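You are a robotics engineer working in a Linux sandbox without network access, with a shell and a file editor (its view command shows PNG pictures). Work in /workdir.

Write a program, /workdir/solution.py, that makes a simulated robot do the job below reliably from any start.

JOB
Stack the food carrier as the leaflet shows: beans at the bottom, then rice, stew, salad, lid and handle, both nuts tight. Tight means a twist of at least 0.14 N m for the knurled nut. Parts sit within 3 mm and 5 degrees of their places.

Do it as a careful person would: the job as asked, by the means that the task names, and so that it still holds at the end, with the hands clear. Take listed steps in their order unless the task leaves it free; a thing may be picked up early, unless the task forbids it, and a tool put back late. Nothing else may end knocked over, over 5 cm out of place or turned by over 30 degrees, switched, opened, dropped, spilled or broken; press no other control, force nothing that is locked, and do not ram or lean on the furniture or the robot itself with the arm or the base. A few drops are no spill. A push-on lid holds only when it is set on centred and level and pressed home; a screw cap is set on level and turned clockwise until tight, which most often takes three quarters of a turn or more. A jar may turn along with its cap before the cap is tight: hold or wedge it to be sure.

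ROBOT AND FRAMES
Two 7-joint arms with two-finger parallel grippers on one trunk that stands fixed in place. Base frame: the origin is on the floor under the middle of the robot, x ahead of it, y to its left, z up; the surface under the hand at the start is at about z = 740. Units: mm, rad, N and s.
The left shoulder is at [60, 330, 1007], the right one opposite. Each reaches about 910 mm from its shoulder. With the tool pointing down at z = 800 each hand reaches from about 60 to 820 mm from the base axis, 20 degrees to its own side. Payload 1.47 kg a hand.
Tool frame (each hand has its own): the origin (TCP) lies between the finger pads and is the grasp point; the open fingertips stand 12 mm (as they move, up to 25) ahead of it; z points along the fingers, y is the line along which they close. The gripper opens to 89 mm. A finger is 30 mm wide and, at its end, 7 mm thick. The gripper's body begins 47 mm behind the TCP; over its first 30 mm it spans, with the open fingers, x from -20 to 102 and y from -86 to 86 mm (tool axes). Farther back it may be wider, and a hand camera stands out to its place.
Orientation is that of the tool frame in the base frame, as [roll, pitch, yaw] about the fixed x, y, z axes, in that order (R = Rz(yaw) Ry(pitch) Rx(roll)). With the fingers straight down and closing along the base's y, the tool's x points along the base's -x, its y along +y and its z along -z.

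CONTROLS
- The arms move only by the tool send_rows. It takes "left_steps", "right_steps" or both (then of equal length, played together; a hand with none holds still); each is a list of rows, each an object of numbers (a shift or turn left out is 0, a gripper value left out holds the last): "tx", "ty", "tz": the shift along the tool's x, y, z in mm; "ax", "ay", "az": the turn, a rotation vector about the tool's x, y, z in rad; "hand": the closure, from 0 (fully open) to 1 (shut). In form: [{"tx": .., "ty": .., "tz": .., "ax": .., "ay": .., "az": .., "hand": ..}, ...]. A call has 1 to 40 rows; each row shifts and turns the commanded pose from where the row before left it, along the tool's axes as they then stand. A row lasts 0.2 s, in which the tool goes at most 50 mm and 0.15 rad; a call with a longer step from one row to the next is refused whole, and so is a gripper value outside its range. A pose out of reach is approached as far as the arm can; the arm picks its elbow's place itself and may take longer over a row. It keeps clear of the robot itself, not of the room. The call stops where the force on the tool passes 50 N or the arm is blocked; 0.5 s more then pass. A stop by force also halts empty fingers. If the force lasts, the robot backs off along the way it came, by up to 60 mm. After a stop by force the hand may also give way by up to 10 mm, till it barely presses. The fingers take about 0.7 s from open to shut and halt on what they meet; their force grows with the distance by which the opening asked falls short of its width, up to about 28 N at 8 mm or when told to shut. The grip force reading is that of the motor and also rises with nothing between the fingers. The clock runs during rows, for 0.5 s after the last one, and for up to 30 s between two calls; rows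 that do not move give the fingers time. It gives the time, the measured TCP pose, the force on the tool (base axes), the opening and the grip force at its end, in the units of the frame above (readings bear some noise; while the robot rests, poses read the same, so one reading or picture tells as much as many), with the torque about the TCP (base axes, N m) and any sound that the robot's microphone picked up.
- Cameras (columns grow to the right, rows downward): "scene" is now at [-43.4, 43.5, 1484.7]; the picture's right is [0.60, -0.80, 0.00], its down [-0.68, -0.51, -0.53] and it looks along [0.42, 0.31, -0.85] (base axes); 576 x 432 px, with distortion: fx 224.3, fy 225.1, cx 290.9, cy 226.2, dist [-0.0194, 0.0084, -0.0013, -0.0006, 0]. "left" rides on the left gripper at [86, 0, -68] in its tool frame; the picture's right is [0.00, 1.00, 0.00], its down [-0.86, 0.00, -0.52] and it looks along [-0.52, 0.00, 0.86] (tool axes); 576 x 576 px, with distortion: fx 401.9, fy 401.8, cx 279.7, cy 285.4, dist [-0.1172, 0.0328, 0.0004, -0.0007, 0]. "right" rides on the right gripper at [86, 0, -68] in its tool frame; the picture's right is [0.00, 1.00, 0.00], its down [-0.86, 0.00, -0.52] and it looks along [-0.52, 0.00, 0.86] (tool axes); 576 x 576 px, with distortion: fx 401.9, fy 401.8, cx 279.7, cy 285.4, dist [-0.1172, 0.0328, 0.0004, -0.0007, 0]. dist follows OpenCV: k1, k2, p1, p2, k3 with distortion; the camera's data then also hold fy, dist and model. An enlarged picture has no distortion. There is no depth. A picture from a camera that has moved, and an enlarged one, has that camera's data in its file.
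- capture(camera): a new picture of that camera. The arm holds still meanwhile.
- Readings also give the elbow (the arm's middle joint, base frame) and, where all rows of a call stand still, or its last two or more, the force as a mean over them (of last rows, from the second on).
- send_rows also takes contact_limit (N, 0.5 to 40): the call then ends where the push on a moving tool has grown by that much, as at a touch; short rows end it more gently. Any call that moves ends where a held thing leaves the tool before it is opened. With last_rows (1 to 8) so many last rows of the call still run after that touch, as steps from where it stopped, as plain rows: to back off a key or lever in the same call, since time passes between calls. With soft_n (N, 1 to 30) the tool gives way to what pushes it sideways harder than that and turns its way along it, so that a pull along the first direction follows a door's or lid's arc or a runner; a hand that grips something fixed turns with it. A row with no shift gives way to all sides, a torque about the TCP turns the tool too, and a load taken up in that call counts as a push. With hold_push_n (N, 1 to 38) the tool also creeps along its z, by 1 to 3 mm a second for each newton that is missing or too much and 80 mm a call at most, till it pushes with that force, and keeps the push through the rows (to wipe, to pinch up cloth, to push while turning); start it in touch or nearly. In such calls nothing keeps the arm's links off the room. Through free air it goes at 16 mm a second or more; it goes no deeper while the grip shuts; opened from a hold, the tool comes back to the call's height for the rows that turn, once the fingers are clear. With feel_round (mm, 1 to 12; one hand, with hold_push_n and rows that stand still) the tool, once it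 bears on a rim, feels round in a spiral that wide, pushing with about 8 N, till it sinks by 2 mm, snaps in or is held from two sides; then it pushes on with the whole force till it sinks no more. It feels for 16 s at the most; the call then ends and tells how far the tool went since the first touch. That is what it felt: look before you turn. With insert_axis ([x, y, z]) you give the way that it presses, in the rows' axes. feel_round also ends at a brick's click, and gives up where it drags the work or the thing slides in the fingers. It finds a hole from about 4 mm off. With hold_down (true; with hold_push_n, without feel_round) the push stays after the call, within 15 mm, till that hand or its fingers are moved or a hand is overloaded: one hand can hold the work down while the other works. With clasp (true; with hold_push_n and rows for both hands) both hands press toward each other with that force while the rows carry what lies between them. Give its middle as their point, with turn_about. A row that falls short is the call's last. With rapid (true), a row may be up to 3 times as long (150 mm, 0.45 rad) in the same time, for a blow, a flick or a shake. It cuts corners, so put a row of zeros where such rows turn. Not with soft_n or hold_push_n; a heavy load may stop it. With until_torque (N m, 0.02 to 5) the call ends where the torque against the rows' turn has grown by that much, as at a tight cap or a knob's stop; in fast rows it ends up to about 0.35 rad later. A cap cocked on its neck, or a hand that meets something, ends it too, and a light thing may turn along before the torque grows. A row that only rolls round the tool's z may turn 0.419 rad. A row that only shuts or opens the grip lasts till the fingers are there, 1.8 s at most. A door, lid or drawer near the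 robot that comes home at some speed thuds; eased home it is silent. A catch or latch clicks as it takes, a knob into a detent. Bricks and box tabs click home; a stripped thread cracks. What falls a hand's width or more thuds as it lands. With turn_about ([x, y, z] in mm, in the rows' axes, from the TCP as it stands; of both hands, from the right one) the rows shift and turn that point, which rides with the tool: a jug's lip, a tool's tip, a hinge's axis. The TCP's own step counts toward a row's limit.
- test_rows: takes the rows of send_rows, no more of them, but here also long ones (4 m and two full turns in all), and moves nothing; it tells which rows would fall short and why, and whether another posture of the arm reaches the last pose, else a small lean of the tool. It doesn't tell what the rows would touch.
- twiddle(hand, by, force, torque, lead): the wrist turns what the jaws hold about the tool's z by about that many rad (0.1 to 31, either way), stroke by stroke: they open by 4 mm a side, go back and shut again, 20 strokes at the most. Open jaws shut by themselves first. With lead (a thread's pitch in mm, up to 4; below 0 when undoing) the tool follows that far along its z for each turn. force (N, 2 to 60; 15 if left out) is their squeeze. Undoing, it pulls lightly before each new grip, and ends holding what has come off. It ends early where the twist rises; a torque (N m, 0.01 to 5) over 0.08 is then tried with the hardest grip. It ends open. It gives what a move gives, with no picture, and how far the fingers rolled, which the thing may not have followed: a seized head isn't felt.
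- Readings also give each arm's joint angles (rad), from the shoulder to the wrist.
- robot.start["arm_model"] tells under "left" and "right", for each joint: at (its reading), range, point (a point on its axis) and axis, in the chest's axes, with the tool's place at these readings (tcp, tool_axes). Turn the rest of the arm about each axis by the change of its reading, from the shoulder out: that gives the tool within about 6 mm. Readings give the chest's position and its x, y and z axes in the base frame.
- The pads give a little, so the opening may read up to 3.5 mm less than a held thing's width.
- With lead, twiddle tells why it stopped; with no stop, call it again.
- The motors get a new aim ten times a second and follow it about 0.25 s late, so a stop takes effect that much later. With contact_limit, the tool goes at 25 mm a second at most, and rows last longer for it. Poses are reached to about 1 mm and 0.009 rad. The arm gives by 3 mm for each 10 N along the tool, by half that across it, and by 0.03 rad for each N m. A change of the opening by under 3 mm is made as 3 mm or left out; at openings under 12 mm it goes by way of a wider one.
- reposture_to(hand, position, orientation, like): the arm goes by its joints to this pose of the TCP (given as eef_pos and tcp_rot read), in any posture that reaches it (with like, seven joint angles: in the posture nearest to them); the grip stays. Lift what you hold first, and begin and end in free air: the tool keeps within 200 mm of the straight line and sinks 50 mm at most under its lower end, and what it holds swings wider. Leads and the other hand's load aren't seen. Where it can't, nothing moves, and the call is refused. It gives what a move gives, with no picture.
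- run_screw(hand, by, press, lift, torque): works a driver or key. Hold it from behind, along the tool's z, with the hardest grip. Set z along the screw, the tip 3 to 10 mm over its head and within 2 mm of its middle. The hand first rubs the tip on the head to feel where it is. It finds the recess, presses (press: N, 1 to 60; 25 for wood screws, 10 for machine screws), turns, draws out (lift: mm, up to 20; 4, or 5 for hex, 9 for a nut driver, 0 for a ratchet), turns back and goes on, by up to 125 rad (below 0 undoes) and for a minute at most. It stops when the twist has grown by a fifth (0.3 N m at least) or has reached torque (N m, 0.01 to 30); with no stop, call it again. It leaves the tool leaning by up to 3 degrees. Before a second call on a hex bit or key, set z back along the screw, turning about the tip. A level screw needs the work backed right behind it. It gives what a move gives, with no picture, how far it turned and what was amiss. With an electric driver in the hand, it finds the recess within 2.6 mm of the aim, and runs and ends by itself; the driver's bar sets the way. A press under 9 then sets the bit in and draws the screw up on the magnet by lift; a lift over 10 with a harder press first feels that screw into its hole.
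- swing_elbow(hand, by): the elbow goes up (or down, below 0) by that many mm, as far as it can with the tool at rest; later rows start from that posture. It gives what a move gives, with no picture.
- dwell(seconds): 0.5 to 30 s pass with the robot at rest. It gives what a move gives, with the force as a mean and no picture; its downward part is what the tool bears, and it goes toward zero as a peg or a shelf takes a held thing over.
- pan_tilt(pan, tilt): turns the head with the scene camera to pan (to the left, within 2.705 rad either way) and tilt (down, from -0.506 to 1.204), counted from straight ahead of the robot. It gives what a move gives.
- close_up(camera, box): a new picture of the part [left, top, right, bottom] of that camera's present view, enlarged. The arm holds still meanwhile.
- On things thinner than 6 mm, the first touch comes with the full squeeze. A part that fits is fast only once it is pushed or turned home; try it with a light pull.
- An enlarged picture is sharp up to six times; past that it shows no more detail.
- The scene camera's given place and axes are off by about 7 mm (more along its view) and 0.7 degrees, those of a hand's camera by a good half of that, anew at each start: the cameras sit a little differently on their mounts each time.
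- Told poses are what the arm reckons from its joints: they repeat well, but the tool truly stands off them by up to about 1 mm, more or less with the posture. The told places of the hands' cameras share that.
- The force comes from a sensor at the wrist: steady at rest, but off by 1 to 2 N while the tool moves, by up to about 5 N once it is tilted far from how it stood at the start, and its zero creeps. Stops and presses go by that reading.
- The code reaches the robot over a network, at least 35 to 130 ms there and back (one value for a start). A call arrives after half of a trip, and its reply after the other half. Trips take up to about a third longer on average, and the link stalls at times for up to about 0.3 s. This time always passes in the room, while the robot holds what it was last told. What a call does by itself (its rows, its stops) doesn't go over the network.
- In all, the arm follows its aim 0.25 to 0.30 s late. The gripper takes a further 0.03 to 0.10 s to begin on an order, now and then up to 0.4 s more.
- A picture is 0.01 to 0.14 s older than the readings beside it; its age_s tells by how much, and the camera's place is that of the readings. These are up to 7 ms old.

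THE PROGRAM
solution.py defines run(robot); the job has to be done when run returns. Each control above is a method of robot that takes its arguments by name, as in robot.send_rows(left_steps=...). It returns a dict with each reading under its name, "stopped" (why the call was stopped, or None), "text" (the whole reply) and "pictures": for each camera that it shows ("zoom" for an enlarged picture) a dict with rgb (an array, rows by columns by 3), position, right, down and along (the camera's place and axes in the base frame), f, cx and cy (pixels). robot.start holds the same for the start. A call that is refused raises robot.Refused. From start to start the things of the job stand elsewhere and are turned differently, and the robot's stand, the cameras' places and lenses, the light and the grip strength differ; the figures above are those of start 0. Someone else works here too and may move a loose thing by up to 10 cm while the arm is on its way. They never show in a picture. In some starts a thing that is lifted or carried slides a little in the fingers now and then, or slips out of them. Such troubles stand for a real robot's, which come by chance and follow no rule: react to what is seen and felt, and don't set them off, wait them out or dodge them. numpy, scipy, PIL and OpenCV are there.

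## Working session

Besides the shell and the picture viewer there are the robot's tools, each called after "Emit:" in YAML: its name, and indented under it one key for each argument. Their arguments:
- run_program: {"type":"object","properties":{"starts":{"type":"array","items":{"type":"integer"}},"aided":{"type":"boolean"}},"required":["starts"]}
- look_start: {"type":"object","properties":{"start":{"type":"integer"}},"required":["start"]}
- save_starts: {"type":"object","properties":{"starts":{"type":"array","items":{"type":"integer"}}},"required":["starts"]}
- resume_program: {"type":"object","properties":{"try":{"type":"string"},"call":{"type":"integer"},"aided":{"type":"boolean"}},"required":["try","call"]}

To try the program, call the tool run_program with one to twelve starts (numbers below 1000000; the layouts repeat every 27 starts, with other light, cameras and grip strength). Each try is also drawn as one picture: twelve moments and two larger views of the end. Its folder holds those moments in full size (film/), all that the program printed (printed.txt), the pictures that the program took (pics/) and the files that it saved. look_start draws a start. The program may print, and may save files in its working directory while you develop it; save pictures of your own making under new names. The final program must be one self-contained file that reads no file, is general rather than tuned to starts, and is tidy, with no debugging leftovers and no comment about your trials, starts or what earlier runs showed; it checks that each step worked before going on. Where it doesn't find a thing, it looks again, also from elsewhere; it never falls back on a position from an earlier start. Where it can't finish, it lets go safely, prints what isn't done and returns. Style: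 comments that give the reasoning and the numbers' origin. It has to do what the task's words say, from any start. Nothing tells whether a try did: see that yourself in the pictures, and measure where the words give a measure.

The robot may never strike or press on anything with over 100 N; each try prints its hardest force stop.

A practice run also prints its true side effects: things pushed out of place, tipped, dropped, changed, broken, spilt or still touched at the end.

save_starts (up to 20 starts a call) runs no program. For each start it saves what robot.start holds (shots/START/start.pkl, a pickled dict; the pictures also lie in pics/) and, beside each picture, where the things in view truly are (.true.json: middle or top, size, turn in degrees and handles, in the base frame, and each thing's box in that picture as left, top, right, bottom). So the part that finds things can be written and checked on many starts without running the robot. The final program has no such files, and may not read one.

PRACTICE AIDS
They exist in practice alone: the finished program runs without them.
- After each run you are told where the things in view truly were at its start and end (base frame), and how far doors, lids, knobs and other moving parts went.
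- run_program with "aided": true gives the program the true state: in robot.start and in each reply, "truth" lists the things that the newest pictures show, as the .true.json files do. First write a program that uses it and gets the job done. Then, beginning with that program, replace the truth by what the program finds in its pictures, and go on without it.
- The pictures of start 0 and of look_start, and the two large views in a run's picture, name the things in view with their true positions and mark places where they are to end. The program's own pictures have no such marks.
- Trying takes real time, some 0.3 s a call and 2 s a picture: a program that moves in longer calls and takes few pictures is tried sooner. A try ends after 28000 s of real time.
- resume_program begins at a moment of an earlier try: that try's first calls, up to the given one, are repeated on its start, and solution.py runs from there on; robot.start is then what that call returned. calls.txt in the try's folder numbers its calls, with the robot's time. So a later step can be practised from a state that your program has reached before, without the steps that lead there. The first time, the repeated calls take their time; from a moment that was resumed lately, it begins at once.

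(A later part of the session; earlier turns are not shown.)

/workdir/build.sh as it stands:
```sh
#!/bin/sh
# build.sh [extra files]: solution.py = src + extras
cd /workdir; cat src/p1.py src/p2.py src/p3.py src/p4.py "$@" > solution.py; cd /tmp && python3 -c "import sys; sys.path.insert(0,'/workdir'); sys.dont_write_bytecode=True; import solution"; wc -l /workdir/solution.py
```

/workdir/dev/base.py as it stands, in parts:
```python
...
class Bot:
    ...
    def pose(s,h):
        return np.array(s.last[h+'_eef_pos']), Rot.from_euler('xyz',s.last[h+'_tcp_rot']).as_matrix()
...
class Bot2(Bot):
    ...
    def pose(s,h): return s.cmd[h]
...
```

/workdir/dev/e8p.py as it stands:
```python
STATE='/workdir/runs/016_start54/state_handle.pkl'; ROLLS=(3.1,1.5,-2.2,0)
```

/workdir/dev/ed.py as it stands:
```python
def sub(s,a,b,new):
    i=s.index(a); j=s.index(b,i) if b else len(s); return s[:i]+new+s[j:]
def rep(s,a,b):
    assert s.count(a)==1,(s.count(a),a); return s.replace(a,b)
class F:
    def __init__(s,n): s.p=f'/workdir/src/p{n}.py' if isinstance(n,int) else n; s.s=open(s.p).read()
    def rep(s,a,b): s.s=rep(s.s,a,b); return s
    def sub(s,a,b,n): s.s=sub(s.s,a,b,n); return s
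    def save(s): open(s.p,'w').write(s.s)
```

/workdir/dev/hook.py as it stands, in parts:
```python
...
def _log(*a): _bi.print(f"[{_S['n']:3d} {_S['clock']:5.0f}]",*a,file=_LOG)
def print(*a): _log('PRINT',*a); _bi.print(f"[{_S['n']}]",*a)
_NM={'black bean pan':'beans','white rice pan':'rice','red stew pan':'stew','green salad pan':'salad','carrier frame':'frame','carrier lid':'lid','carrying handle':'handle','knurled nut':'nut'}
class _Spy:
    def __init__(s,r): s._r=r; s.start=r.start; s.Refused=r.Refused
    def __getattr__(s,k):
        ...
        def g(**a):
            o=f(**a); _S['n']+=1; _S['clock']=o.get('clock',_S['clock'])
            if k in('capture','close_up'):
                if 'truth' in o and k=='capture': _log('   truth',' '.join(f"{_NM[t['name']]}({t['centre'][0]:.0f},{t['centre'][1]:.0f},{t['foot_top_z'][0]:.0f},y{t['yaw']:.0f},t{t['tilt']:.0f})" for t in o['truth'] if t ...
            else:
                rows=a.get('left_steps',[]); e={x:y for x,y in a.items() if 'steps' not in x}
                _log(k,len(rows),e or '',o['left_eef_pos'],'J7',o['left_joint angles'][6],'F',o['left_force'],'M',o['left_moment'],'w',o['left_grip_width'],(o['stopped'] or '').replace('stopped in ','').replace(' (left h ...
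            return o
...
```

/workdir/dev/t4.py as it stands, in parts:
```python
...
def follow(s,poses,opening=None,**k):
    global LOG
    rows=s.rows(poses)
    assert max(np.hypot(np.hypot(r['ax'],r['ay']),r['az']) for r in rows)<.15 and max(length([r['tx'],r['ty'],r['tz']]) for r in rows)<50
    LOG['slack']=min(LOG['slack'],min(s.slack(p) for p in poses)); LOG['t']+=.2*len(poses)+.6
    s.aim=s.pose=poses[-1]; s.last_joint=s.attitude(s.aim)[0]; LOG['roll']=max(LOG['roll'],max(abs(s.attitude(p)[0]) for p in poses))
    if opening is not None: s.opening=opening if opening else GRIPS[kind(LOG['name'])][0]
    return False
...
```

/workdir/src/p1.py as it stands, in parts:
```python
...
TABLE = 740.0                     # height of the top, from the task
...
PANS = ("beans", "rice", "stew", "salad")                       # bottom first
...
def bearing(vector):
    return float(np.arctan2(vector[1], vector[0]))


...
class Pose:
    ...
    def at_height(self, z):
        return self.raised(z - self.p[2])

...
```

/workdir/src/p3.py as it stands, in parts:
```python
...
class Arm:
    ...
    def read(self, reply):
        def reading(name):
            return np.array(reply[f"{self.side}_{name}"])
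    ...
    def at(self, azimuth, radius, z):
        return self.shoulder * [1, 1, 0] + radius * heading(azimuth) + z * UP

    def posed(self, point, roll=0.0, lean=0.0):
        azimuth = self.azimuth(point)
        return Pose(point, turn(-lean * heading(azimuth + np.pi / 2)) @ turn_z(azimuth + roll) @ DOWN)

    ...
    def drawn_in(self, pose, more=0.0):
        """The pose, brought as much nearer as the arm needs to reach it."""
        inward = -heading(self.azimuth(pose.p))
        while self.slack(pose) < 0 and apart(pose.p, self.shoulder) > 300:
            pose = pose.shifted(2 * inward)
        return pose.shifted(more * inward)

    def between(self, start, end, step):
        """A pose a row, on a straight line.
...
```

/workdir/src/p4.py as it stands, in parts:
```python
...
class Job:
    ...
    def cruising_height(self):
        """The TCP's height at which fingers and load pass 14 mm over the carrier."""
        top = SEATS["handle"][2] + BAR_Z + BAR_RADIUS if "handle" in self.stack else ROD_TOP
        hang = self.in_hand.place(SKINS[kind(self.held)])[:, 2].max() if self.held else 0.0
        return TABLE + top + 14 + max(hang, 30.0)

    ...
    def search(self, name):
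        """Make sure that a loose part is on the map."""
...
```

Emit:
resume_program:
  try: "016_start54"
  call: 158
  aided: true

```text
start 54: the program crashed; ended at 408 s after 90 calls; force stops 0; side effects: none; picture: runs/020_start54/film.png
truly, at the start (base frame, mm): carrier frame middle [669.0, 446.0, 843.0], turned -78.0 degrees; black bean pan middle [467.0, 199.0, 763.0], turned 95.0 degrees; white rice pan middle [668.0, 672.0, 763.0], turned -77.0 degrees; red stew pan middle [485.0, 685.0, 763.0], turned -89.0 degrees; green salad pan middle [657.0, 195.0, 763.0], turned -102.0 degrees; carrier lid middle [518.0, 860.0, 751.0], turned 179.0 degrees; carrying handle middle [520.0, 471.0, 764.0], turned 98.0 degrees; knurled nut middle [566.0, 64.0, 748.0], turned -106.0 degrees; knurled nut middle [640.0, 27.0, 748.0], turned -41.0 degrees
truly, at the end (base frame, mm): carrier frame middle [669.0, 446.0, 843.0], turned -78.0 degrees; black bean pan middle [670.0, 447.0, 768.0], turned 102.0 degrees; white rice pan middle [670.0, 447.0, 808.0], turned -78.0 degrees; red stew pan middle [670.0, 447.0, 848.0], turned -78.0 degrees; green salad pan middle [669.0, 446.0, 888.0], turned -78.0 degrees; carrier lid middle [669.0, 446.0, 916.0], turned -174.0 degrees; carrying handle middle [591.0, 307.0, 764.0], turned 88.0 degrees; knurled nut middle [566.0, 64.0, 748.0], turned -106.0 degrees; knurled nut middle [640.0, 27.0, 748.0], turned -41.0 degrees; food carrier leaflet middle [858.0, 430.0, 873.0], turned -90.0 degrees
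[175] roll 3.1 tilt 1.4901161193847656e-08
[208] roll 1.5 tilt 0.0
[241] roll -2.2 tilt 1.4901161193847656e-08
Traceback (most recent call last):
  File "solution.py", line 1931, in run
    _log('LAY',roll); _lay(j,roll)
                      ~~~~^^^^^^^^
  File "solution.py", line 1918, in _lay
    a=j.arm; j.search('handle'); j.pick('handle'); a.go(a.aim.raised(20),5.)
                                 ~~~~~~^^^^^^^^^^
  File "solution.py", line 1890, in g
    o=f(s,*a,**k)
  File "solution.py", line 1538, in pick
    self.travel(arm.drawn_in(over.at_height(max(over.p[2], self.cruising_height()))), self.opening)
    ~~~~~~~~~~~^^^^^^^^^^^^^^^^^^^^^^^^^^^^^^^^^^^^^^^^^^^^^^^^^^^^^^^^^^^^^^^^^^^^^^^^^^^^^^^^^^^^
  File "solution.py", line 1185, in travel
    arm.run(arm.through([arm.aim] + best[1], step) or [goal], opening)
    ~~~~~~~^^^^^^^^^^^^^^^^^^^^^^^^^^^^^^^^^^^^^^^^^^^^^^^^^^^^^^^^^^^
  File "solution.py", line 1071, in run
    raise Trouble("the arm doesn't get to its aim")
<run_path>.Trouble: the arm doesn't get to its aim
```

```bash
cd /workdir; grep -v truth runs/020_start54/log.txt | cut -c1-170 | sed -n '12,200p' | grep -v ">> \(search\|let_go\)" | tail -75; grep truth runs/020_start54/log.txt | grep -o "^.\{12\}\|handle([^)]*)" | paste - - | tail -30
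```

```text
[199   320] >> carry
[200   322] send_rows 5  [464.5, 696.0, 779.2] J7 0.799 F [0.0, 0.6, -1.1] M [0.0, 0.06, -0.03] w 72.2 
[201   322]    fit see_load handle q0.88 s0.52 at [483.4 667.6 769.2] yaw-146.0 tilt82.3 d [-1.   1.6  1. ] [0.1 0.  0.1] ov4
[202   326] send_rows 17  [553.9, 596.5, 795.4] J7 0.496 F [-1.3, -1.8, -1.2] M [0.11, -0.01, 0.12] w 72.2 
[203   326]    fit see_load handle q0.96 s0.53 at [557.  598.  760.3] yaw118.6 tilt17.9 d [-0.1 -0.1  0.5] [-0.1  0.1  0.1] ov5
[203   326] >> set_down
[204   328] send_rows 7 {'contact_limit': 4.0} [554.7, 596.8, 778.7] J7 0.499 F [-0.9, -1.8, 0.4] M [0.13, -0.01, 0.08] w 72.2 row 7: TOUCH; 
[205   329] send_rows 1  [554.7, 596.9, 778.7] J7 0.499 F [-1.1, -1.8, 0.7] M [0.11, 0.0, 0.14] w 88.4 
[206   330] send_rows 4  [529.0, 582.7, 797.0] J7 0.466 F [-1.4, -2.0, 1.0] M [0.11, -0.01, 0.13] w 88.4 
[207   334] send_rows 11  [478.4, 555.3, 1119.6] J7 -0.108 F [-0.7, -1.1, 0.2] M [0.14, -0.05, 0.05] w 88.4 
[208   334] PRINT roll 1.5 tilt 0.0
[208   334] LAY -2.2
[208   334] >> pick handle
[209   340] send_rows 13  [558.2, 598.1, 990.3] J7 1.677 F [0.0, -0.9, 0.4] M [0.16, 0.02, 0.01] w 35.9 
[211   342] send_rows 5  [557.7, 597.5, 826.3] J7 1.742 F [0.0, -0.9, -0.1] M [0.15, 0.02, 0.0] w 35.9 
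[212   342]    fit pick handle q0.92 s1.00 at [558.2 598.9 740.3] yaw118.5 tilt0.0 d [ 0.1 -0.4  0.3] [ 0.   0.  -0.1] ov6
[213   343] send_rows 2  [558.5, 598.4, 817.5] J7 1.737 F [-0.2, -0.5, -0.1] M [0.08, -0.03, 0.0] w 35.9 
[214   345] send_rows 6 {'contact_limit': 4.0} [558.6, 598.1, 787.9] J7 1.751 F [-0.2, -0.4, 0.1] M [0.07, -0.02, 0.01] w 35.9 
[215   346] send_rows 1  [558.1, 598.0, 787.2] J7 1.751 F [-0.1, -0.7, 0.1] M [0.12, -0.02, 0.01] w 35.9 
[216   347] send_rows 1  [558.1, 597.9, 787.3] J7 1.751 F [-0.1, -0.3, 0.3] M [0.05, -0.06, 0.02] w 15.5 
[217   349] send_rows 5  [558.6, 597.9, 807.4] J7 1.752 F [-0.2, -0.6, -1.6] M [0.1, -0.01, -0.01] w 15.5 
[217   349] lay at 540 0 [552.82 166.34 783.82]
[218   357] send_rows 40  [552.8, 165.3, 869.9] J7 0.731 F [-1.7, -1.8, -1.5] M [0.12, -0.08, 0.04] w 15.5 
[219   359] send_rows 3  [552.3, 166.1, 823.7] J7 0.836 F [-1.3, -1.6, -1.6] M [0.12, -0.04, 0.04] w 15.5 
[220   360] send_rows 6  [552.7, 166.0, 783.9] J7 0.913 F [-1.2, -2.0, -1.5] M [0.15, -0.03, 0.09] w 15.5 
[221   361] send_rows 1  [552.8, 166.1, 783.8] J7 0.913 F [-1.5, -2.4, 0.4] M [0.15, -0.06, 0.08] w 35.9 
[222   363] send_rows 4  [532.2, 149.1, 805.0] J7 0.904 F [-1.6, -1.9, 0.2] M [0.17, -0.12, 0.04] w 35.5 
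[223   367] send_rows 16  [495.2, 213.7, 1120.4] J7 -0.199 F [-0.1, -0.2, 0.8] M [0.05, 0.05, 0.0] w 88.8 
[224   367] >> pick handle
[225   374] send_rows 19  [523.8, 145.7, 989.8] J7 -1.749 F [-0.8, -1.3, 0.4] M [0.18, -0.08, 0.02] w 88.8 
[227   376] send_rows 6  [523.0, 145.4, 801.2] J7 -1.319 F [-0.8, -1.3, 0.2] M [0.18, -0.09, 0.03] w 88.8 
[228   376]    fit pick handle q0.87 s0.85 at [565.  179.4 752.7] yaw-52.3 tilt82.0 d [ 1.1  1.9 -0.9] [-0.  0.  0.] ov7
[229   377] send_rows 3  [528.0, 149.4, 790.9] J7 -1.304 F [-0.8, -1.1, 0.6] M [0.15, -0.07, 0.02] w 88.8 
[230   379] send_rows 6 {'contact_limit': 4.0} [536.9, 156.8, 763.4] J7 -1.25 F [-0.9, -1.2, 0.2] M [0.17, -0.11, 0.01] w 88.8 
[231   380] send_rows 1  [536.8, 156.8, 763.3] J7 -1.248 F [-1.0, -1.1, 0.3] M [0.15, -0.12, 0.01] w 88.8 
[232   381] send_rows 1  [536.8, 156.7, 763.4] J7 -1.253 F [-0.7, -1.0, 0.2] M [0.08, -0.14, -0.01] w 72.2 
[232   381] >> carry
[233   383] send_rows 5  [536.8, 157.1, 779.4] J7 -1.299 F [-0.6, -1.4, -2.1] M [0.2, -0.07, 0.04] w 72.2 
[234   383]    fit see_load handle q0.97 s0.50 at [564.5 178.6 769.8] yaw-52.4 tilt82.5 d [-1.  -0.8  1.2] [-0.1  0.4 -0. ] ov8
[235   388] send_rows 22  [587.3, 306.0, 796.0] J7 -1.304 F [-1.0, -0.7, -0.1] M [0.07, 0.16, 0.09] w 72.2 
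[236   388]    fit see_load handle q0.95 s0.51 at [590.8 305.7 760. ] yaw87.2 tilt17.8 d [ 0.2 -0.   0. ] [-0.1  0.  -0.1] ov9
[236   388] >> set_down
[237   390] send_rows 7 {'contact_limit': 4.0} [587.8, 305.4, 780.0] J7 -1.283 F [-1.3, 0.0, 2.0] M [0.03, 0.15, 0.04] w 72.2 row 7: TOUCH; 
[238   391] send_rows 1  [587.8, 305.4, 780.0] J7 -1.283 F [-1.1, -0.3, 2.0] M [0.04, 0.16, 0.03] w 88.4 
[239   393] send_rows 4  [559.2, 306.8, 798.0] J7 -1.26 F [-1.0, -0.5, 1.8] M [0.06, 0.15, 0.06] w 88.4 
[240   395] send_rows 11  [501.4, 308.2, 1120.4] J7 -2.251 F [-0.3, -0.7, 0.9] M [0.12, 0.04, 0.05] w 88.4 
[241   395] PRINT roll -2.2 tilt 1.4901161193847656e-08
[241   395] LAY 0
[241   395] >> pick handle
[242   400] send_rows 13  [539.2, 306.9, 1064.1] J7 -3.06 F [0.4, 0.2, 0.8] M [0.0, 0.09, -0.03] w 35.9 
[243   402] dwell 0 {'seconds': 1.0} [539.2, 307.3, 1064.0] J7 -3.058 F [0.1, -0.2, 1.2] M [0.07, 0.07, 0.0] w 35.9 
[244   403] send_rows 8  [539.4, 307.3, 1062.8] J7 -3.065 F [0.1, -0.2, 1.0] M [0.07, 0.07, 0.0] w 35.9 
[245   404] dwell 0 {'seconds': 1.0} [539.5, 307.2, 1062.9] J7 -3.065 F [0.1, 0.0, 0.9] M [0.04, 0.05, -0.01] w 35.9 
[246   405] send_rows 8  [538.6, 305.6, 1061.6] J7 -3.06 F [0.3, -0.1, 0.7] M [0.05, 0.08, 0.0] w 35.9 
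[247   407] dwell 0 {'seconds': 1.0} [538.6, 305.6, 1061.7] J7 -3.06 F [0.1, -0.2, 0.8] M [0.07, 0.05, 0.01] w 35.9 
[248   408] send_rows 8  [538.7, 305.6, 1060.7] J7 -3.067 F [0.4, -0.2, 1.0] M [0.07, 0.09, 0.0] w 35.9 
[248   408] Traceback (most recent call last):
  File "solution.py", line 1931, in run
    _log('LAY',roll); _lay(j,roll)
                      ~~~~^^^^^^^^
  File "solution.py", line 1918, in _lay
    a=j.arm; j.search('handle'); j.pick('handle'); a.go(a.aim.raised(20),5.)
                                 ~~~~~~^^^^^^^^^^
  File "solution.py", line 1890, in g
    o=f(s,*a,**k)
  File "solution.py", line 1538, in pick
    self.travel(arm.drawn_in(over.at_height(max(over.p[2], self.cruising_height()))), self.opening)
    ~~~~~~~~~~~^^^^^^^^^^^^^^^^^^^^^^^^^^^^^^^^^^^^^^^^^^^^^^^^^^^^^^^^^^^^^^^^^^^^^^^^^^^^^^^^^^^^
  File "solution.py", line 1185, in travel
    arm.run(arm.through([arm.aim] + best[1], step) or [goal], opening)
    ~~~~~~~^^^^^^^^^^^^^^^^^^^^^^^^^^^^^^^^^^^^^^^^^^^^^^^^^^^^^^^^^^^
  File "solution.py", line 1071, in run
    raise Trouble("the arm doesn't get to its aim")
<run_path>.Trouble: the arm doesn't get to its aim

[161   246] 	handle(520,471,740,y98,t0)
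[163   248] 	handle(520,471,740,y98,t0)
[175   274] 	handle(584,192,740,y-107,t0)
[177   280] 	handle(584,192,740,y-107,t0)
[179   282] 	handle(584,192,740,y-107,t0)
[191   306] 	handle(470,689,734,y-146,t98)
[193   313] 	handle(470,689,734,y-146,t98)
[195   314] 	handle(470,689,734,y-146,t98)
[201   322] 	handle(470,689,750,y-146,t98)
[203   326] 	handle(564,603,756,y119,t18)
[208   334] 	handle(558,600,740,y119,t0)
[210   340] 	handle(558,600,740,y119,t0)
[212   342] 	handle(558,600,740,y119,t0)
[224   367] 	handle(546,163,734,y-52,t98)
[226   374] 	handle(546,163,734,y-52,t98)
[228   376] 	handle(546,163,734,y-52,t98)
[234   383] 	handle(546,164,750,y-52,t98)
[236   388] 	handle(599,307,756,y87,t18)
[241   395] 	handle(591,307,740,y88,t0)
```

```bash
cd /workdir
grep -n "^2[34][0-9] " runs/020_start54/calls.txt | sed -n 8,14p
cat > dev/e9.py <<'E'

def run(robot):
    o=robot.dwell(seconds=.5); print(o['left_joint angles'],o['left_elbow'],o['left_eef_pos'],o['left_tcp_rot'])
    sh=np.array([60,330,1007.]); az=bearing(np.array(o['left_eef_pos'])-sh)
    try:
        t=o['clock']
        o=robot.reposture_to(hand='left',position=o['left_eef_pos'],orientation=o['left_tcp_rot'],like=[-az,-.3,0,1.6,0,1.,0])
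        print(o['clock']-t,o['left_joint angles'],o['left_elbow'],o['left_eef_pos'],o['left_tcp_rot'],o['stopped']); print(o['text'][:600])
    except robot.Refused as e: print('refused',e)
E
./build.sh dev/e9.py
```

```text
237:237 390.2 s send_rows
238:238 391.2 s send_rows
239:239 392.6 s send_rows
240:240 395.4 s send_rows
241:241 395.5 s capture
242:242 400.5 s send_rows
243:243 402.0 s dwell
1852 /workdir/solution.py
```

Emit:
resume_program:
  try: "020_start54"
  call: 241

```text
start 54: the program ran to its end; ended at 400 s after 2 calls; force stops 0; side effects: none; picture: runs/021_start54/film.png
truly, at the start (base frame, mm): carrier frame middle [669.0, 446.0, 843.0], turned -78.0 degrees; black bean pan middle [467.0, 199.0, 763.0], turned 95.0 degrees; white rice pan middle [668.0, 672.0, 763.0], turned -77.0 degrees; red stew pan middle [485.0, 685.0, 763.0], turned -89.0 degrees; green salad pan middle [657.0, 195.0, 763.0], turned -102.0 degrees; carrier lid middle [518.0, 860.0, 751.0], turned 179.0 degrees; carrying handle middle [520.0, 471.0, 764.0], turned 98.0 degrees; knurled nut middle [566.0, 64.0, 748.0], turned -106.0 degrees; knurled nut middle [640.0, 27.0, 748.0], turned -41.0 degrees
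truly, at the end (base frame, mm): carrier frame middle [669.0, 446.0, 843.0], turned -78.0 degrees; black bean pan middle [670.0, 447.0, 768.0], turned 102.0 degrees; white rice pan middle [670.0, 447.0, 808.0], turned -78.0 degrees; red stew pan middle [670.0, 447.0, 848.0], turned -78.0 degrees; green salad pan middle [669.0, 446.0, 888.0], turned -78.0 degrees; carrier lid middle [669.0, 446.0, 916.0], turned -174.0 degrees; carrying handle middle [591.0, 307.0, 764.0], turned 88.0 degrees; knurled nut middle [566.0, 64.0, 748.0], turned -106.0 degrees; knurled nut middle [640.0, 27.0, 748.0], turned -41.0 degrees
[-1.131, 0.805, 2.079, 1.775, 2.019, -1.436, -2.251] [184.2, 484.8, 1229.1] [501.6, 308.7, 1120.1] [-3.136, -0.541, -0.042]
3.8000000000000114 [-0.576, -0.607, 0.487, 2.283, 0.428, 0.894, -0.312] [-34.9, 239.0, 1273.9] [501.4, 308.8, 1120.2] [-3.135, -0.539, -0.04] None
clock: 400.3
left_eef_pos: [501.4, 308.8, 1120.2]
left_tcp_rot: [-3.135, -0.539, -0.04]
left_force: [-0.8, -0.9, 0.9]
left_moment: [0.11, -0.01, 0.04]
left_grip_width: 88.4
left_finger_force: 0.0
left_joint angles: [-0.576, -0.607, 0.487, 2.283, 0.428, 0.894, -0.312]
left_elbow: [-34.9, 239.0, 1273.9]
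right_eef_pos: [338.8, -301.9, 1100.0]
right_tcp_rot: [-3.14, 0.0, 2.533]
right_force: [-0.1, 0.1, 0.0]
right_moment: [0.0, -0.01, -0.01]
right_grip_width: 88.8
right_finger_force: 0.0
right_joint angles: [0.351, -0.672, -0.162, 2.232, -0.101, 1.576, -2.309]
right_elbow: [-70.0, -387.0, 1268.9]
c
```

```bash
cd /workdir/dev; cat > /tmp/ed1.py <<'E'
from ed import F
F(3).rep('''        self.last_joint = reading("joint angles")[-1] * (1 if self.side == "left" else -1)
''','''        self.forearm_joint = reading("joint angles")[4]
        self.last_joint = reading("joint angles")[6] * (1 if self.side == "left" else -1)
''').rep('''    def feel(self, goal, step, force):
''','''    def unwind(self):
        """Take the usual posture again if the wrist has flipped over.

        That can happen where the hand leans into line with the forearm, and it
        uses up the range of the last joint.  The hand swings, so it rises first.
        """
        if abs(self.forearm_joint) < 1.8:
            return
        self.follow(self.between(self.aim, self.drawn_in(self.aim.at_height(ALOFT)), 30.0))
        azimuth = self.azimuth(self.pose.p)
        goal = self.posed(self.at(azimuth, 440, ALOFT), lean=0.54)
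        try:
            self.read(self.robot.reposture_to(
                hand=self.side, position=goal.p.tolist(), like=[-azimuth, -0.3, 0, 1.6, 0, 1.0, 0],
                orientation=Rotation.from_matrix(goal.R).as_euler("xyz").tolist()))
        except self.robot.Refused as refusal:
            print(f"the wrist stays flipped: {refusal}")
        self.aim, self.fixes = self.pose, 1

    def feel(self, goal, step, force):
''').rep('''class Trouble(Exception):''','''ALOFT = TABLE + 380     # there the hand is over 100 mm above the leaflet, the tallest thing


class Trouble(Exception):''').save()
F(4).rep('''        arm, cruise = self.arm, self.cruising_height()
''','''        arm, cruise = self.arm, self.cruising_height()
        arm.unwind()
''').rep("self.arm.at(azimuth, radius, TABLE + 380)","self.arm.at(azimuth, radius, ALOFT)").rep("arm.aim.at_height(TABLE + 380)","arm.aim.at_height(ALOFT)").rep('''        except (Trouble, robot.Refused) as trouble:
            print(trouble)
''','''        except Exception as trouble:      # whatever it was, the load still has to be put down
            print(repr(trouble))
''').save()
E
PYTHONPATH=. python3 /tmp/ed1.py; cd ..; grep -n "TABLE + 360" src/*; python3 - <<'E'
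s=open('/workdir/dev/hook.py').read()
s=s.replace("'J7',o['left_joint angles'][6],","'J7',o['left_joint angles'][6],'J56',o['left_joint angles'][4:6],")
s=s.replace("""def print(*a): _log('PRINT',*a); _bi.print(f"[{_S['n']}]",*a)""","""def print(*a):
    _log('PRINT',*a); _bi.print(f"[{_S['n']}]",*a)
    if _sys.exc_info()[0] not in (None,Trouble): _log(_tb.format_exc())""")
open('/workdir/dev/hook.py','w').write(s)
E
cat dev/sum.py; sed -i 's/(3.1,1.5,-2.2,0)/(-2.2,0,-1.0,2.3)/' dev/e8p.py; ./build.sh dev/hook.py dev/e8.py dev/e8p.py
```

```text
src/p4.py:728:        self.travel(arm.posed(arm.at(0.3, 380, TABLE + 360)))
src/p4.py:733:    aside = other.posed(other.at(0.1, 280, TABLE + 360), other.attitude(other.aim)[0])
import sys,re,glob
for f in sorted(glob.glob(f'/workdir/runs/{sys.argv[1]}_start*/log.txt'),key=lambda f:int(f.split('start')[1].split('/')[0])):
    L=open(f).read().split('\n'); o=f.split('/')[3][9:]+':'; part=None; stage=None; D={}; best={}
    for l in L:
        m=re.search(r'>> (\w+) ?(.*)',l)
        if m:
            stage=m[1]
            if stage=='assemble': part=m[2]; D[part]=d=dict(touch=0,see_load=1,find_tip=1,lu=0,st=0,tw=[],rel='',pick=0)
            if stage=='pick': d['pick']+=1
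        if not part: continue
        if stage=='lower' and 'TOUCH' in l: d['touch']+=1
        if stage=='line_up' and 'send_rows' in l: d['lu']+=1
        m=re.search(r'^\[ *(\d+) .*fit (see_load|find_tip).* q([\d.]+)',l)
        if m: k=(part,m[2],m[1]); best[k]=max(best.get(k,0),float(m[3]))
        if 'until_torque' in l: d['st']+=1
        m=re.search(r'<< tighten ([-\d.e]+)',l)
        if m: d['tw'].append(f'{float(m[1]):.2f}')
        m=re.search(r'rel \[(.*)\]',l)
        if m and part[0]!='n': d['rel']=f" z{float(m[1].split()[2]):.1f}"
    for (p,k,_),q in best.items(): D[p][k]=min(D[p][k],q)
    for p,d in D.items(): o+=f" {p[:2]}{p[-1] if p[0]=='n' else ''}[p{d['pick']} l{d['lu']} t{d['touch']} q{d['see_load']:.2f} r{d['find_tip']:.2f}{d['rel']}"+(f" s{d['st']} {' '.join(d['tw'])}" if d['st'] else '')+']'
    print(o.replace('0.','.'),L[-2][:11])
1967 /workdir/solution.py
```

Emit:
resume_program:
  try: "020_start54"
  call: 241
  aided: true

```text
start 54: the program crashed; ended at 405 s after 5 calls; force stops 0; side effects: none; picture: runs/022_start54/film.png
truly, at the start (base frame, mm): carrier frame middle [669.0, 446.0, 843.0], turned -78.0 degrees; black bean pan middle [467.0, 199.0, 763.0], turned 95.0 degrees; white rice pan middle [668.0, 672.0, 763.0], turned -77.0 degrees; red stew pan middle [485.0, 685.0, 763.0], turned -89.0 degrees; green salad pan middle [657.0, 195.0, 763.0], turned -102.0 degrees; carrier lid middle [518.0, 860.0, 751.0], turned 179.0 degrees; carrying handle middle [520.0, 471.0, 764.0], turned 98.0 degrees; knurled nut middle [566.0, 64.0, 748.0], turned -106.0 degrees; knurled nut middle [640.0, 27.0, 748.0], turned -41.0 degrees
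truly, at the end (base frame, mm): carrier frame middle [669.0, 446.0, 843.0], turned -78.0 degrees; black bean pan middle [670.0, 447.0, 768.0], turned 102.0 degrees; white rice pan middle [670.0, 447.0, 808.0], turned -78.0 degrees; red stew pan middle [670.0, 447.0, 848.0], turned -78.0 degrees; green salad pan middle [669.0, 446.0, 888.0], turned -78.0 degrees; carrier lid middle [669.0, 446.0, 916.0], turned -174.0 degrees; carrying handle middle [591.0, 307.0, 764.0], turned 88.0 degrees; knurled nut middle [566.0, 64.0, 748.0], turned -106.0 degrees; knurled nut middle [640.0, 27.0, 748.0], turned -41.0 degrees; food carrier leaflet middle [858.0, 430.0, 873.0], turned -90.0 degrees
Traceback (most recent call last):
  File "solution.py", line 1957, in run
    _log('LAY',roll); _lay(j,roll)
                      ~~~~^^^^^^^^
  File "solution.py", line 1944, in _lay
    a=j.arm; j.search('handle'); j.pick('handle'); a.go(a.aim.raised(20),5.)
                                 ~~~~~~^^^^^^^^^^
  File "solution.py", line 1916, in g
    o=f(s,*a,**k)
  File "solution.py", line 1565, in pick
    raise Trouble(f"the {kind(name)} isn't where it was")
<run_path>.Trouble: the handle isn't where it was
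```

```bash
cd /workdir; grep -v truth runs/022_start54/log.txt | cut -c1-190 | head -9; python3 - <<'E'
s=open('/workdir/dev/e8.py').read()
s=s.replace("a=j.arm; j.search('handle');","a=j.arm; j.places.pop('handle',0); j.search('handle');")
open('/workdir/dev/e8.py','w').write(s)
E
./build.sh dev/hook.py dev/e8.py dev/e8p.py
```

```text
[  1   396] dwell 0 {'seconds': 0.5} [501.7, 308.5, 1120.0] J7 -2.251 J56 [2.019, -1.436] F [0.0, -1.0, 0.8] M [0.14, 0.07, 0.06] w 88.4 
[159   396] LAY -2.2
[159   396] >> search handle
[159   396] >> pick handle
[160   397] send_rows 1  [501.7, 308.4, 1120.0] J7 -2.251 J56 [2.019, -1.436] F [-0.1, -0.9, 0.9] M [0.13, 0.06, 0.06] w 88.4 
[161   401] reposture_to 0 {'hand': 'left', 'position': [499.67920525946977, 308.4984078978967, 1120.0], 'like': [0.04865918163060271, -0.3, 0, 1.6, 0, 1.0, 0], 'orientation': [3.14159265358
[162   405] send_rows 15  [517.7, 470.8, 989.2] J7 1.454 J56 [-0.035, 1.176] F [0.3, -0.6, 0.5] M [0.1, 0.04, 0.01] w 35.9 
[163   405]    fit refresh handle q0.00 s1.00 at [519.  470.8 740. ] yaw98.4 tilt0.0 d [-0.2 -0.   0. ] [ 0.  0. -0.] ov0
[163   405] Traceback (most recent call last):
1967 /workdir/solution.py
```

Emit:
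resume_program:
  try: "020_start54"
  call: 241
  aided: true

```text
start 54: the program ran to its end; ended at 693 s after 167 calls; force stops 0; side effects: none; picture: runs/023_start54/film.png
truly, at the start (base frame, mm): carrier frame middle [669.0, 446.0, 843.0], turned -78.0 degrees; black bean pan middle [467.0, 199.0, 763.0], turned 95.0 degrees; white rice pan middle [668.0, 672.0, 763.0], turned -77.0 degrees; red stew pan middle [485.0, 685.0, 763.0], turned -89.0 degrees; green salad pan middle [657.0, 195.0, 763.0], turned -102.0 degrees; carrier lid middle [518.0, 860.0, 751.0], turned 179.0 degrees; carrying handle middle [520.0, 471.0, 764.0], turned 98.0 degrees; knurled nut middle [566.0, 64.0, 748.0], turned -106.0 degrees; knurled nut middle [640.0, 27.0, 748.0], turned -41.0 degrees
truly, at the end (base frame, mm): carrier frame middle [669.0, 446.0, 843.0], turned -78.0 degrees; black bean pan middle [670.0, 447.0, 768.0], turned 102.0 degrees; white rice pan middle [670.0, 447.0, 808.0], turned -78.0 degrees; red stew pan middle [670.0, 447.0, 848.0], turned -78.0 degrees; green salad pan middle [669.0, 446.0, 888.0], turned -78.0 degrees; carrier lid middle [669.0, 446.0, 916.0], turned -174.0 degrees; carrying handle middle [592.0, 306.0, 764.0], turned 88.0 degrees; knurled nut middle [566.0, 64.0, 748.0], turned -106.0 degrees; knurled nut middle [640.0, 27.0, 748.0], turned -41.0 degrees
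[198] roll -2.2 tilt 2.580956827951785e-08
[236] roll 0 tilt 2.1073424255447017e-08
[258] the arm doesn't get to its aim
[265] the arm doesn't get to its aim
[272] the arm doesn't get to its aim
[291] roll -1.0 tilt 0.0
[325] roll 2.3 tilt 0.0
```

```bash
cd /workdir; grep -v "truth\|>> \(search\|let_go\)" runs/023_start54/log.txt | sed 's/F \[.*\] w/w/' | cut -c1-130 | awk -F'[][ ]+' '$2>=246 && $2<=282'; grep -c reposture runs/023_start54/log.txt
```

```text
[246   558] send_rows 1  [591.1, 305.4, 787.9] J7 -1.375 J56 [-0.276, 0.717] w 15.5 
[247   560] send_rows 5  [590.5, 305.5, 807.3] J7 -1.391 J56 [-0.253, 0.759] w 15.5 
[247   560] lay at 540 0 [592.89 154.3  783.82]
[248   566] send_rows 31  [592.5, 153.7, 824.1] J7 -2.149 J56 [-0.836, 1.981] w 15.5 
[249   568] send_rows 6  [592.7, 152.7, 783.6] J7 -2.124 J56 [-0.836, 1.932] w 15.5 
[250   569] send_rows 1  [592.0, 153.8, 783.7] J7 -2.121 J56 [-0.836, 1.929] w 35.9 
[251   570] send_rows 4  [586.8, 133.0, 805.7] J7 -2.145 J56 [-0.826, 2.0] w 35.9 
[252   573] send_rows 27  [564.5, 143.7, 994.2] J7 -2.395 J56 [-0.887, 2.384] w 88.8 
[253   574] dwell 0 {'seconds': 1.0} [564.2, 143.3, 994.1] J7 -2.393 J56 [-0.888, 2.384] w 88.8 
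[254   576] send_rows 21  [563.8, 144.8, 993.3] J7 -2.416 J56 [-0.857, 2.393] w 88.8 
[255   577] dwell 0 {'seconds': 1.0} [563.7, 144.7, 993.6] J7 -2.416 J56 [-0.857, 2.393] w 88.8 
[256   578] send_rows 21  [562.3, 144.6, 995.2] J7 -2.379 J56 [-0.822, 2.381] w 88.8 
[257   580] dwell 0 {'seconds': 1.0} [562.3, 144.6, 995.0] J7 -2.379 J56 [-0.822, 2.381] w 88.8 
[258   581] send_rows 21  [558.9, 146.2, 995.7] J7 -2.347 J56 [-0.805, 2.398] w 88.8 
[258   581] PRINT the arm doesn't get to its aim
[259   582] send_rows 2  [558.9, 146.2, 995.7] J7 -2.347 J56 [-0.805, 2.398] w 88.8 
[260   584] dwell 0 {'seconds': 1.0} [558.9, 146.2, 995.7] J7 -2.347 J56 [-0.805, 2.398] w 88.8 
[261   585] send_rows 20  [556.4, 147.2, 997.0] J7 -2.299 J56 [-0.744, 2.391] w 88.8 
[262   587] dwell 0 {'seconds': 1.0} [556.4, 147.2, 997.0] J7 -2.299 J56 [-0.744, 2.391] w 88.8 
[263   588] send_rows 20  [553.7, 148.5, 998.0] J7 -2.267 J56 [-0.728, 2.409] w 88.8 
[264   589] dwell 0 {'seconds': 1.0} [553.4, 148.3, 998.8] J7 -2.265 J56 [-0.726, 2.407] w 88.8 
[265   591] send_rows 20  [550.8, 149.6, 1001.8] J7 -2.241 J56 [-0.637, 2.407] w 88.8 
[265   591] PRINT the arm doesn't get to its aim
[266   592] send_rows 2  [550.7, 149.5, 1001.4] J7 -2.241 J56 [-0.637, 2.407] w 88.8 
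[267   594] dwell 0 {'seconds': 1.0} [550.7, 149.5, 1001.5] J7 -2.241 J56 [-0.637, 2.407] w 88.8 
[268   595] send_rows 20  [546.6, 152.9, 1004.9] J7 -2.159 J56 [-0.557, 2.41] w 88.8 
[269   596] dwell 0 {'seconds': 1.0} [546.6, 152.8, 1004.7] J7 -2.159 J56 [-0.557, 2.41] w 88.8 
[270   598] send_rows 19  [542.5, 155.7, 1008.6] J7 -2.087 J56 [-0.463, 2.424] w 88.8 
[271   599] dwell 0 {'seconds': 1.0} [542.5, 155.8, 1008.3] J7 -2.089 J56 [-0.463, 2.424] w 88.8 
[272   603] send_rows 18  [494.6, 212.5, 1120.0] J7 -0.099 J56 [0.129, 0.817] w 88.8 
[272   603] PRINT the arm doesn't get to its aim
[273   604] send_rows 2  [494.7, 212.5, 1120.1] J7 -0.101 J56 [0.129, 0.819] w 88.8 
[274   604] >> pick handle
[275   610] send_rows 12  [599.6, 118.4, 989.6] J7 -0.752 J56 [-0.393, 1.731] w 88.8 
[277   612] send_rows 6  [600.5, 118.5, 800.6] J7 -0.62 J56 [-0.428, 1.302] w 88.8 
[278   612]    fit pick handle q0.75 s0.85 at [586.3 168.5 753.7] yaw15.1 tilt82.0 d [-0.8  0.6  0.1] [-0. -0. -0.] ov11
[279   613] send_rows 3  [599.9, 122.3, 792.4] J7 -0.618 J56 [-0.431, 1.278] w 88.8 
[280   615] send_rows 6 {'contact_limit': 4.0} [596.1, 134.1, 764.4] J7 -0.606 J56 [-0.445, 1.204] w 88.8 
[281   616] send_rows 1  [596.1, 133.8, 764.8] J7 -0.606 J56 [-0.445, 1.204] w 88.8 
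[282   618] send_rows 1  [596.1, 133.7, 764.7] J7 -0.606 J56 [-0.445, 1.204] w 72.2 
[282   618] >> carry
3
```

```bash
cd /workdir/dev; cat > /tmp/ed1.py <<'E'
from ed import F
F(3).sub('''    def unwind(self):''','''    def feel(self, goal, step, force):''','''    def unwind(self):
        """Take the usual posture again if the arm is stuck or its wrist has flipped over.

        It can flip where the hand leans into line with the forearm, and that
        uses up the range of the last joint.  The hand swings, so it rises first.
        """
        if abs(self.forearm_joint) < 1.8 and not self.stuck:
            return
        self.follow(self.between(self.aim, self.drawn_in(self.aim.at_height(ALOFT)), 30.0))
        azimuth = self.azimuth(self.pose.p)
        goal = self.posed(self.at(azimuth, 440, ALOFT), lean=0.54)
        if self.pose.p[2] > ALOFT - 130:
            try:
                self.read(self.robot.reposture_to(
                    hand=self.side, position=goal.p.tolist(), like=[-azimuth, -0.3, 0, 1.6, 0, 1.0, 0],
                    orientation=Rotation.from_matrix(goal.R).as_euler("xyz").tolist()))
            except self.robot.Refused as refusal:
                print(f"the arm keeps its posture: {refusal}")
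        self.aim, self.fixes, self.stuck = self.pose, 1, False

''').rep('''        raise Trouble("the arm doesn't get to its aim")
''','''        self.aim, self.stuck = self.pose, True
        raise Trouble("the arm doesn't get to its aim")
''').rep('''        self.aim, self.fixes = self.pose, 1

    def read(''','''        self.aim, self.fixes = self.pose, 1
        self.stuck = False

    def read(''').save()
F(4).rep('''        arm.unwind()
''','''        if self.held not in PANS:
            arm.unwind()
''').save()
E
PYTHONPATH=. python3 /tmp/ed1.py; cd ..; grep -n -A3 "def feel" src/p3.py; grep -c "def feel" src/p3.py; ./build.sh dev/hook.py
```

```text
182:    def feel(self, goal, step, force):
183-        """Go gently toward a pose; True if the tool met something."""
184-        return self.follow(self.between(self.aim, goal, step), contact_limit=force)
185-
1
1944 /workdir/solution.py
```

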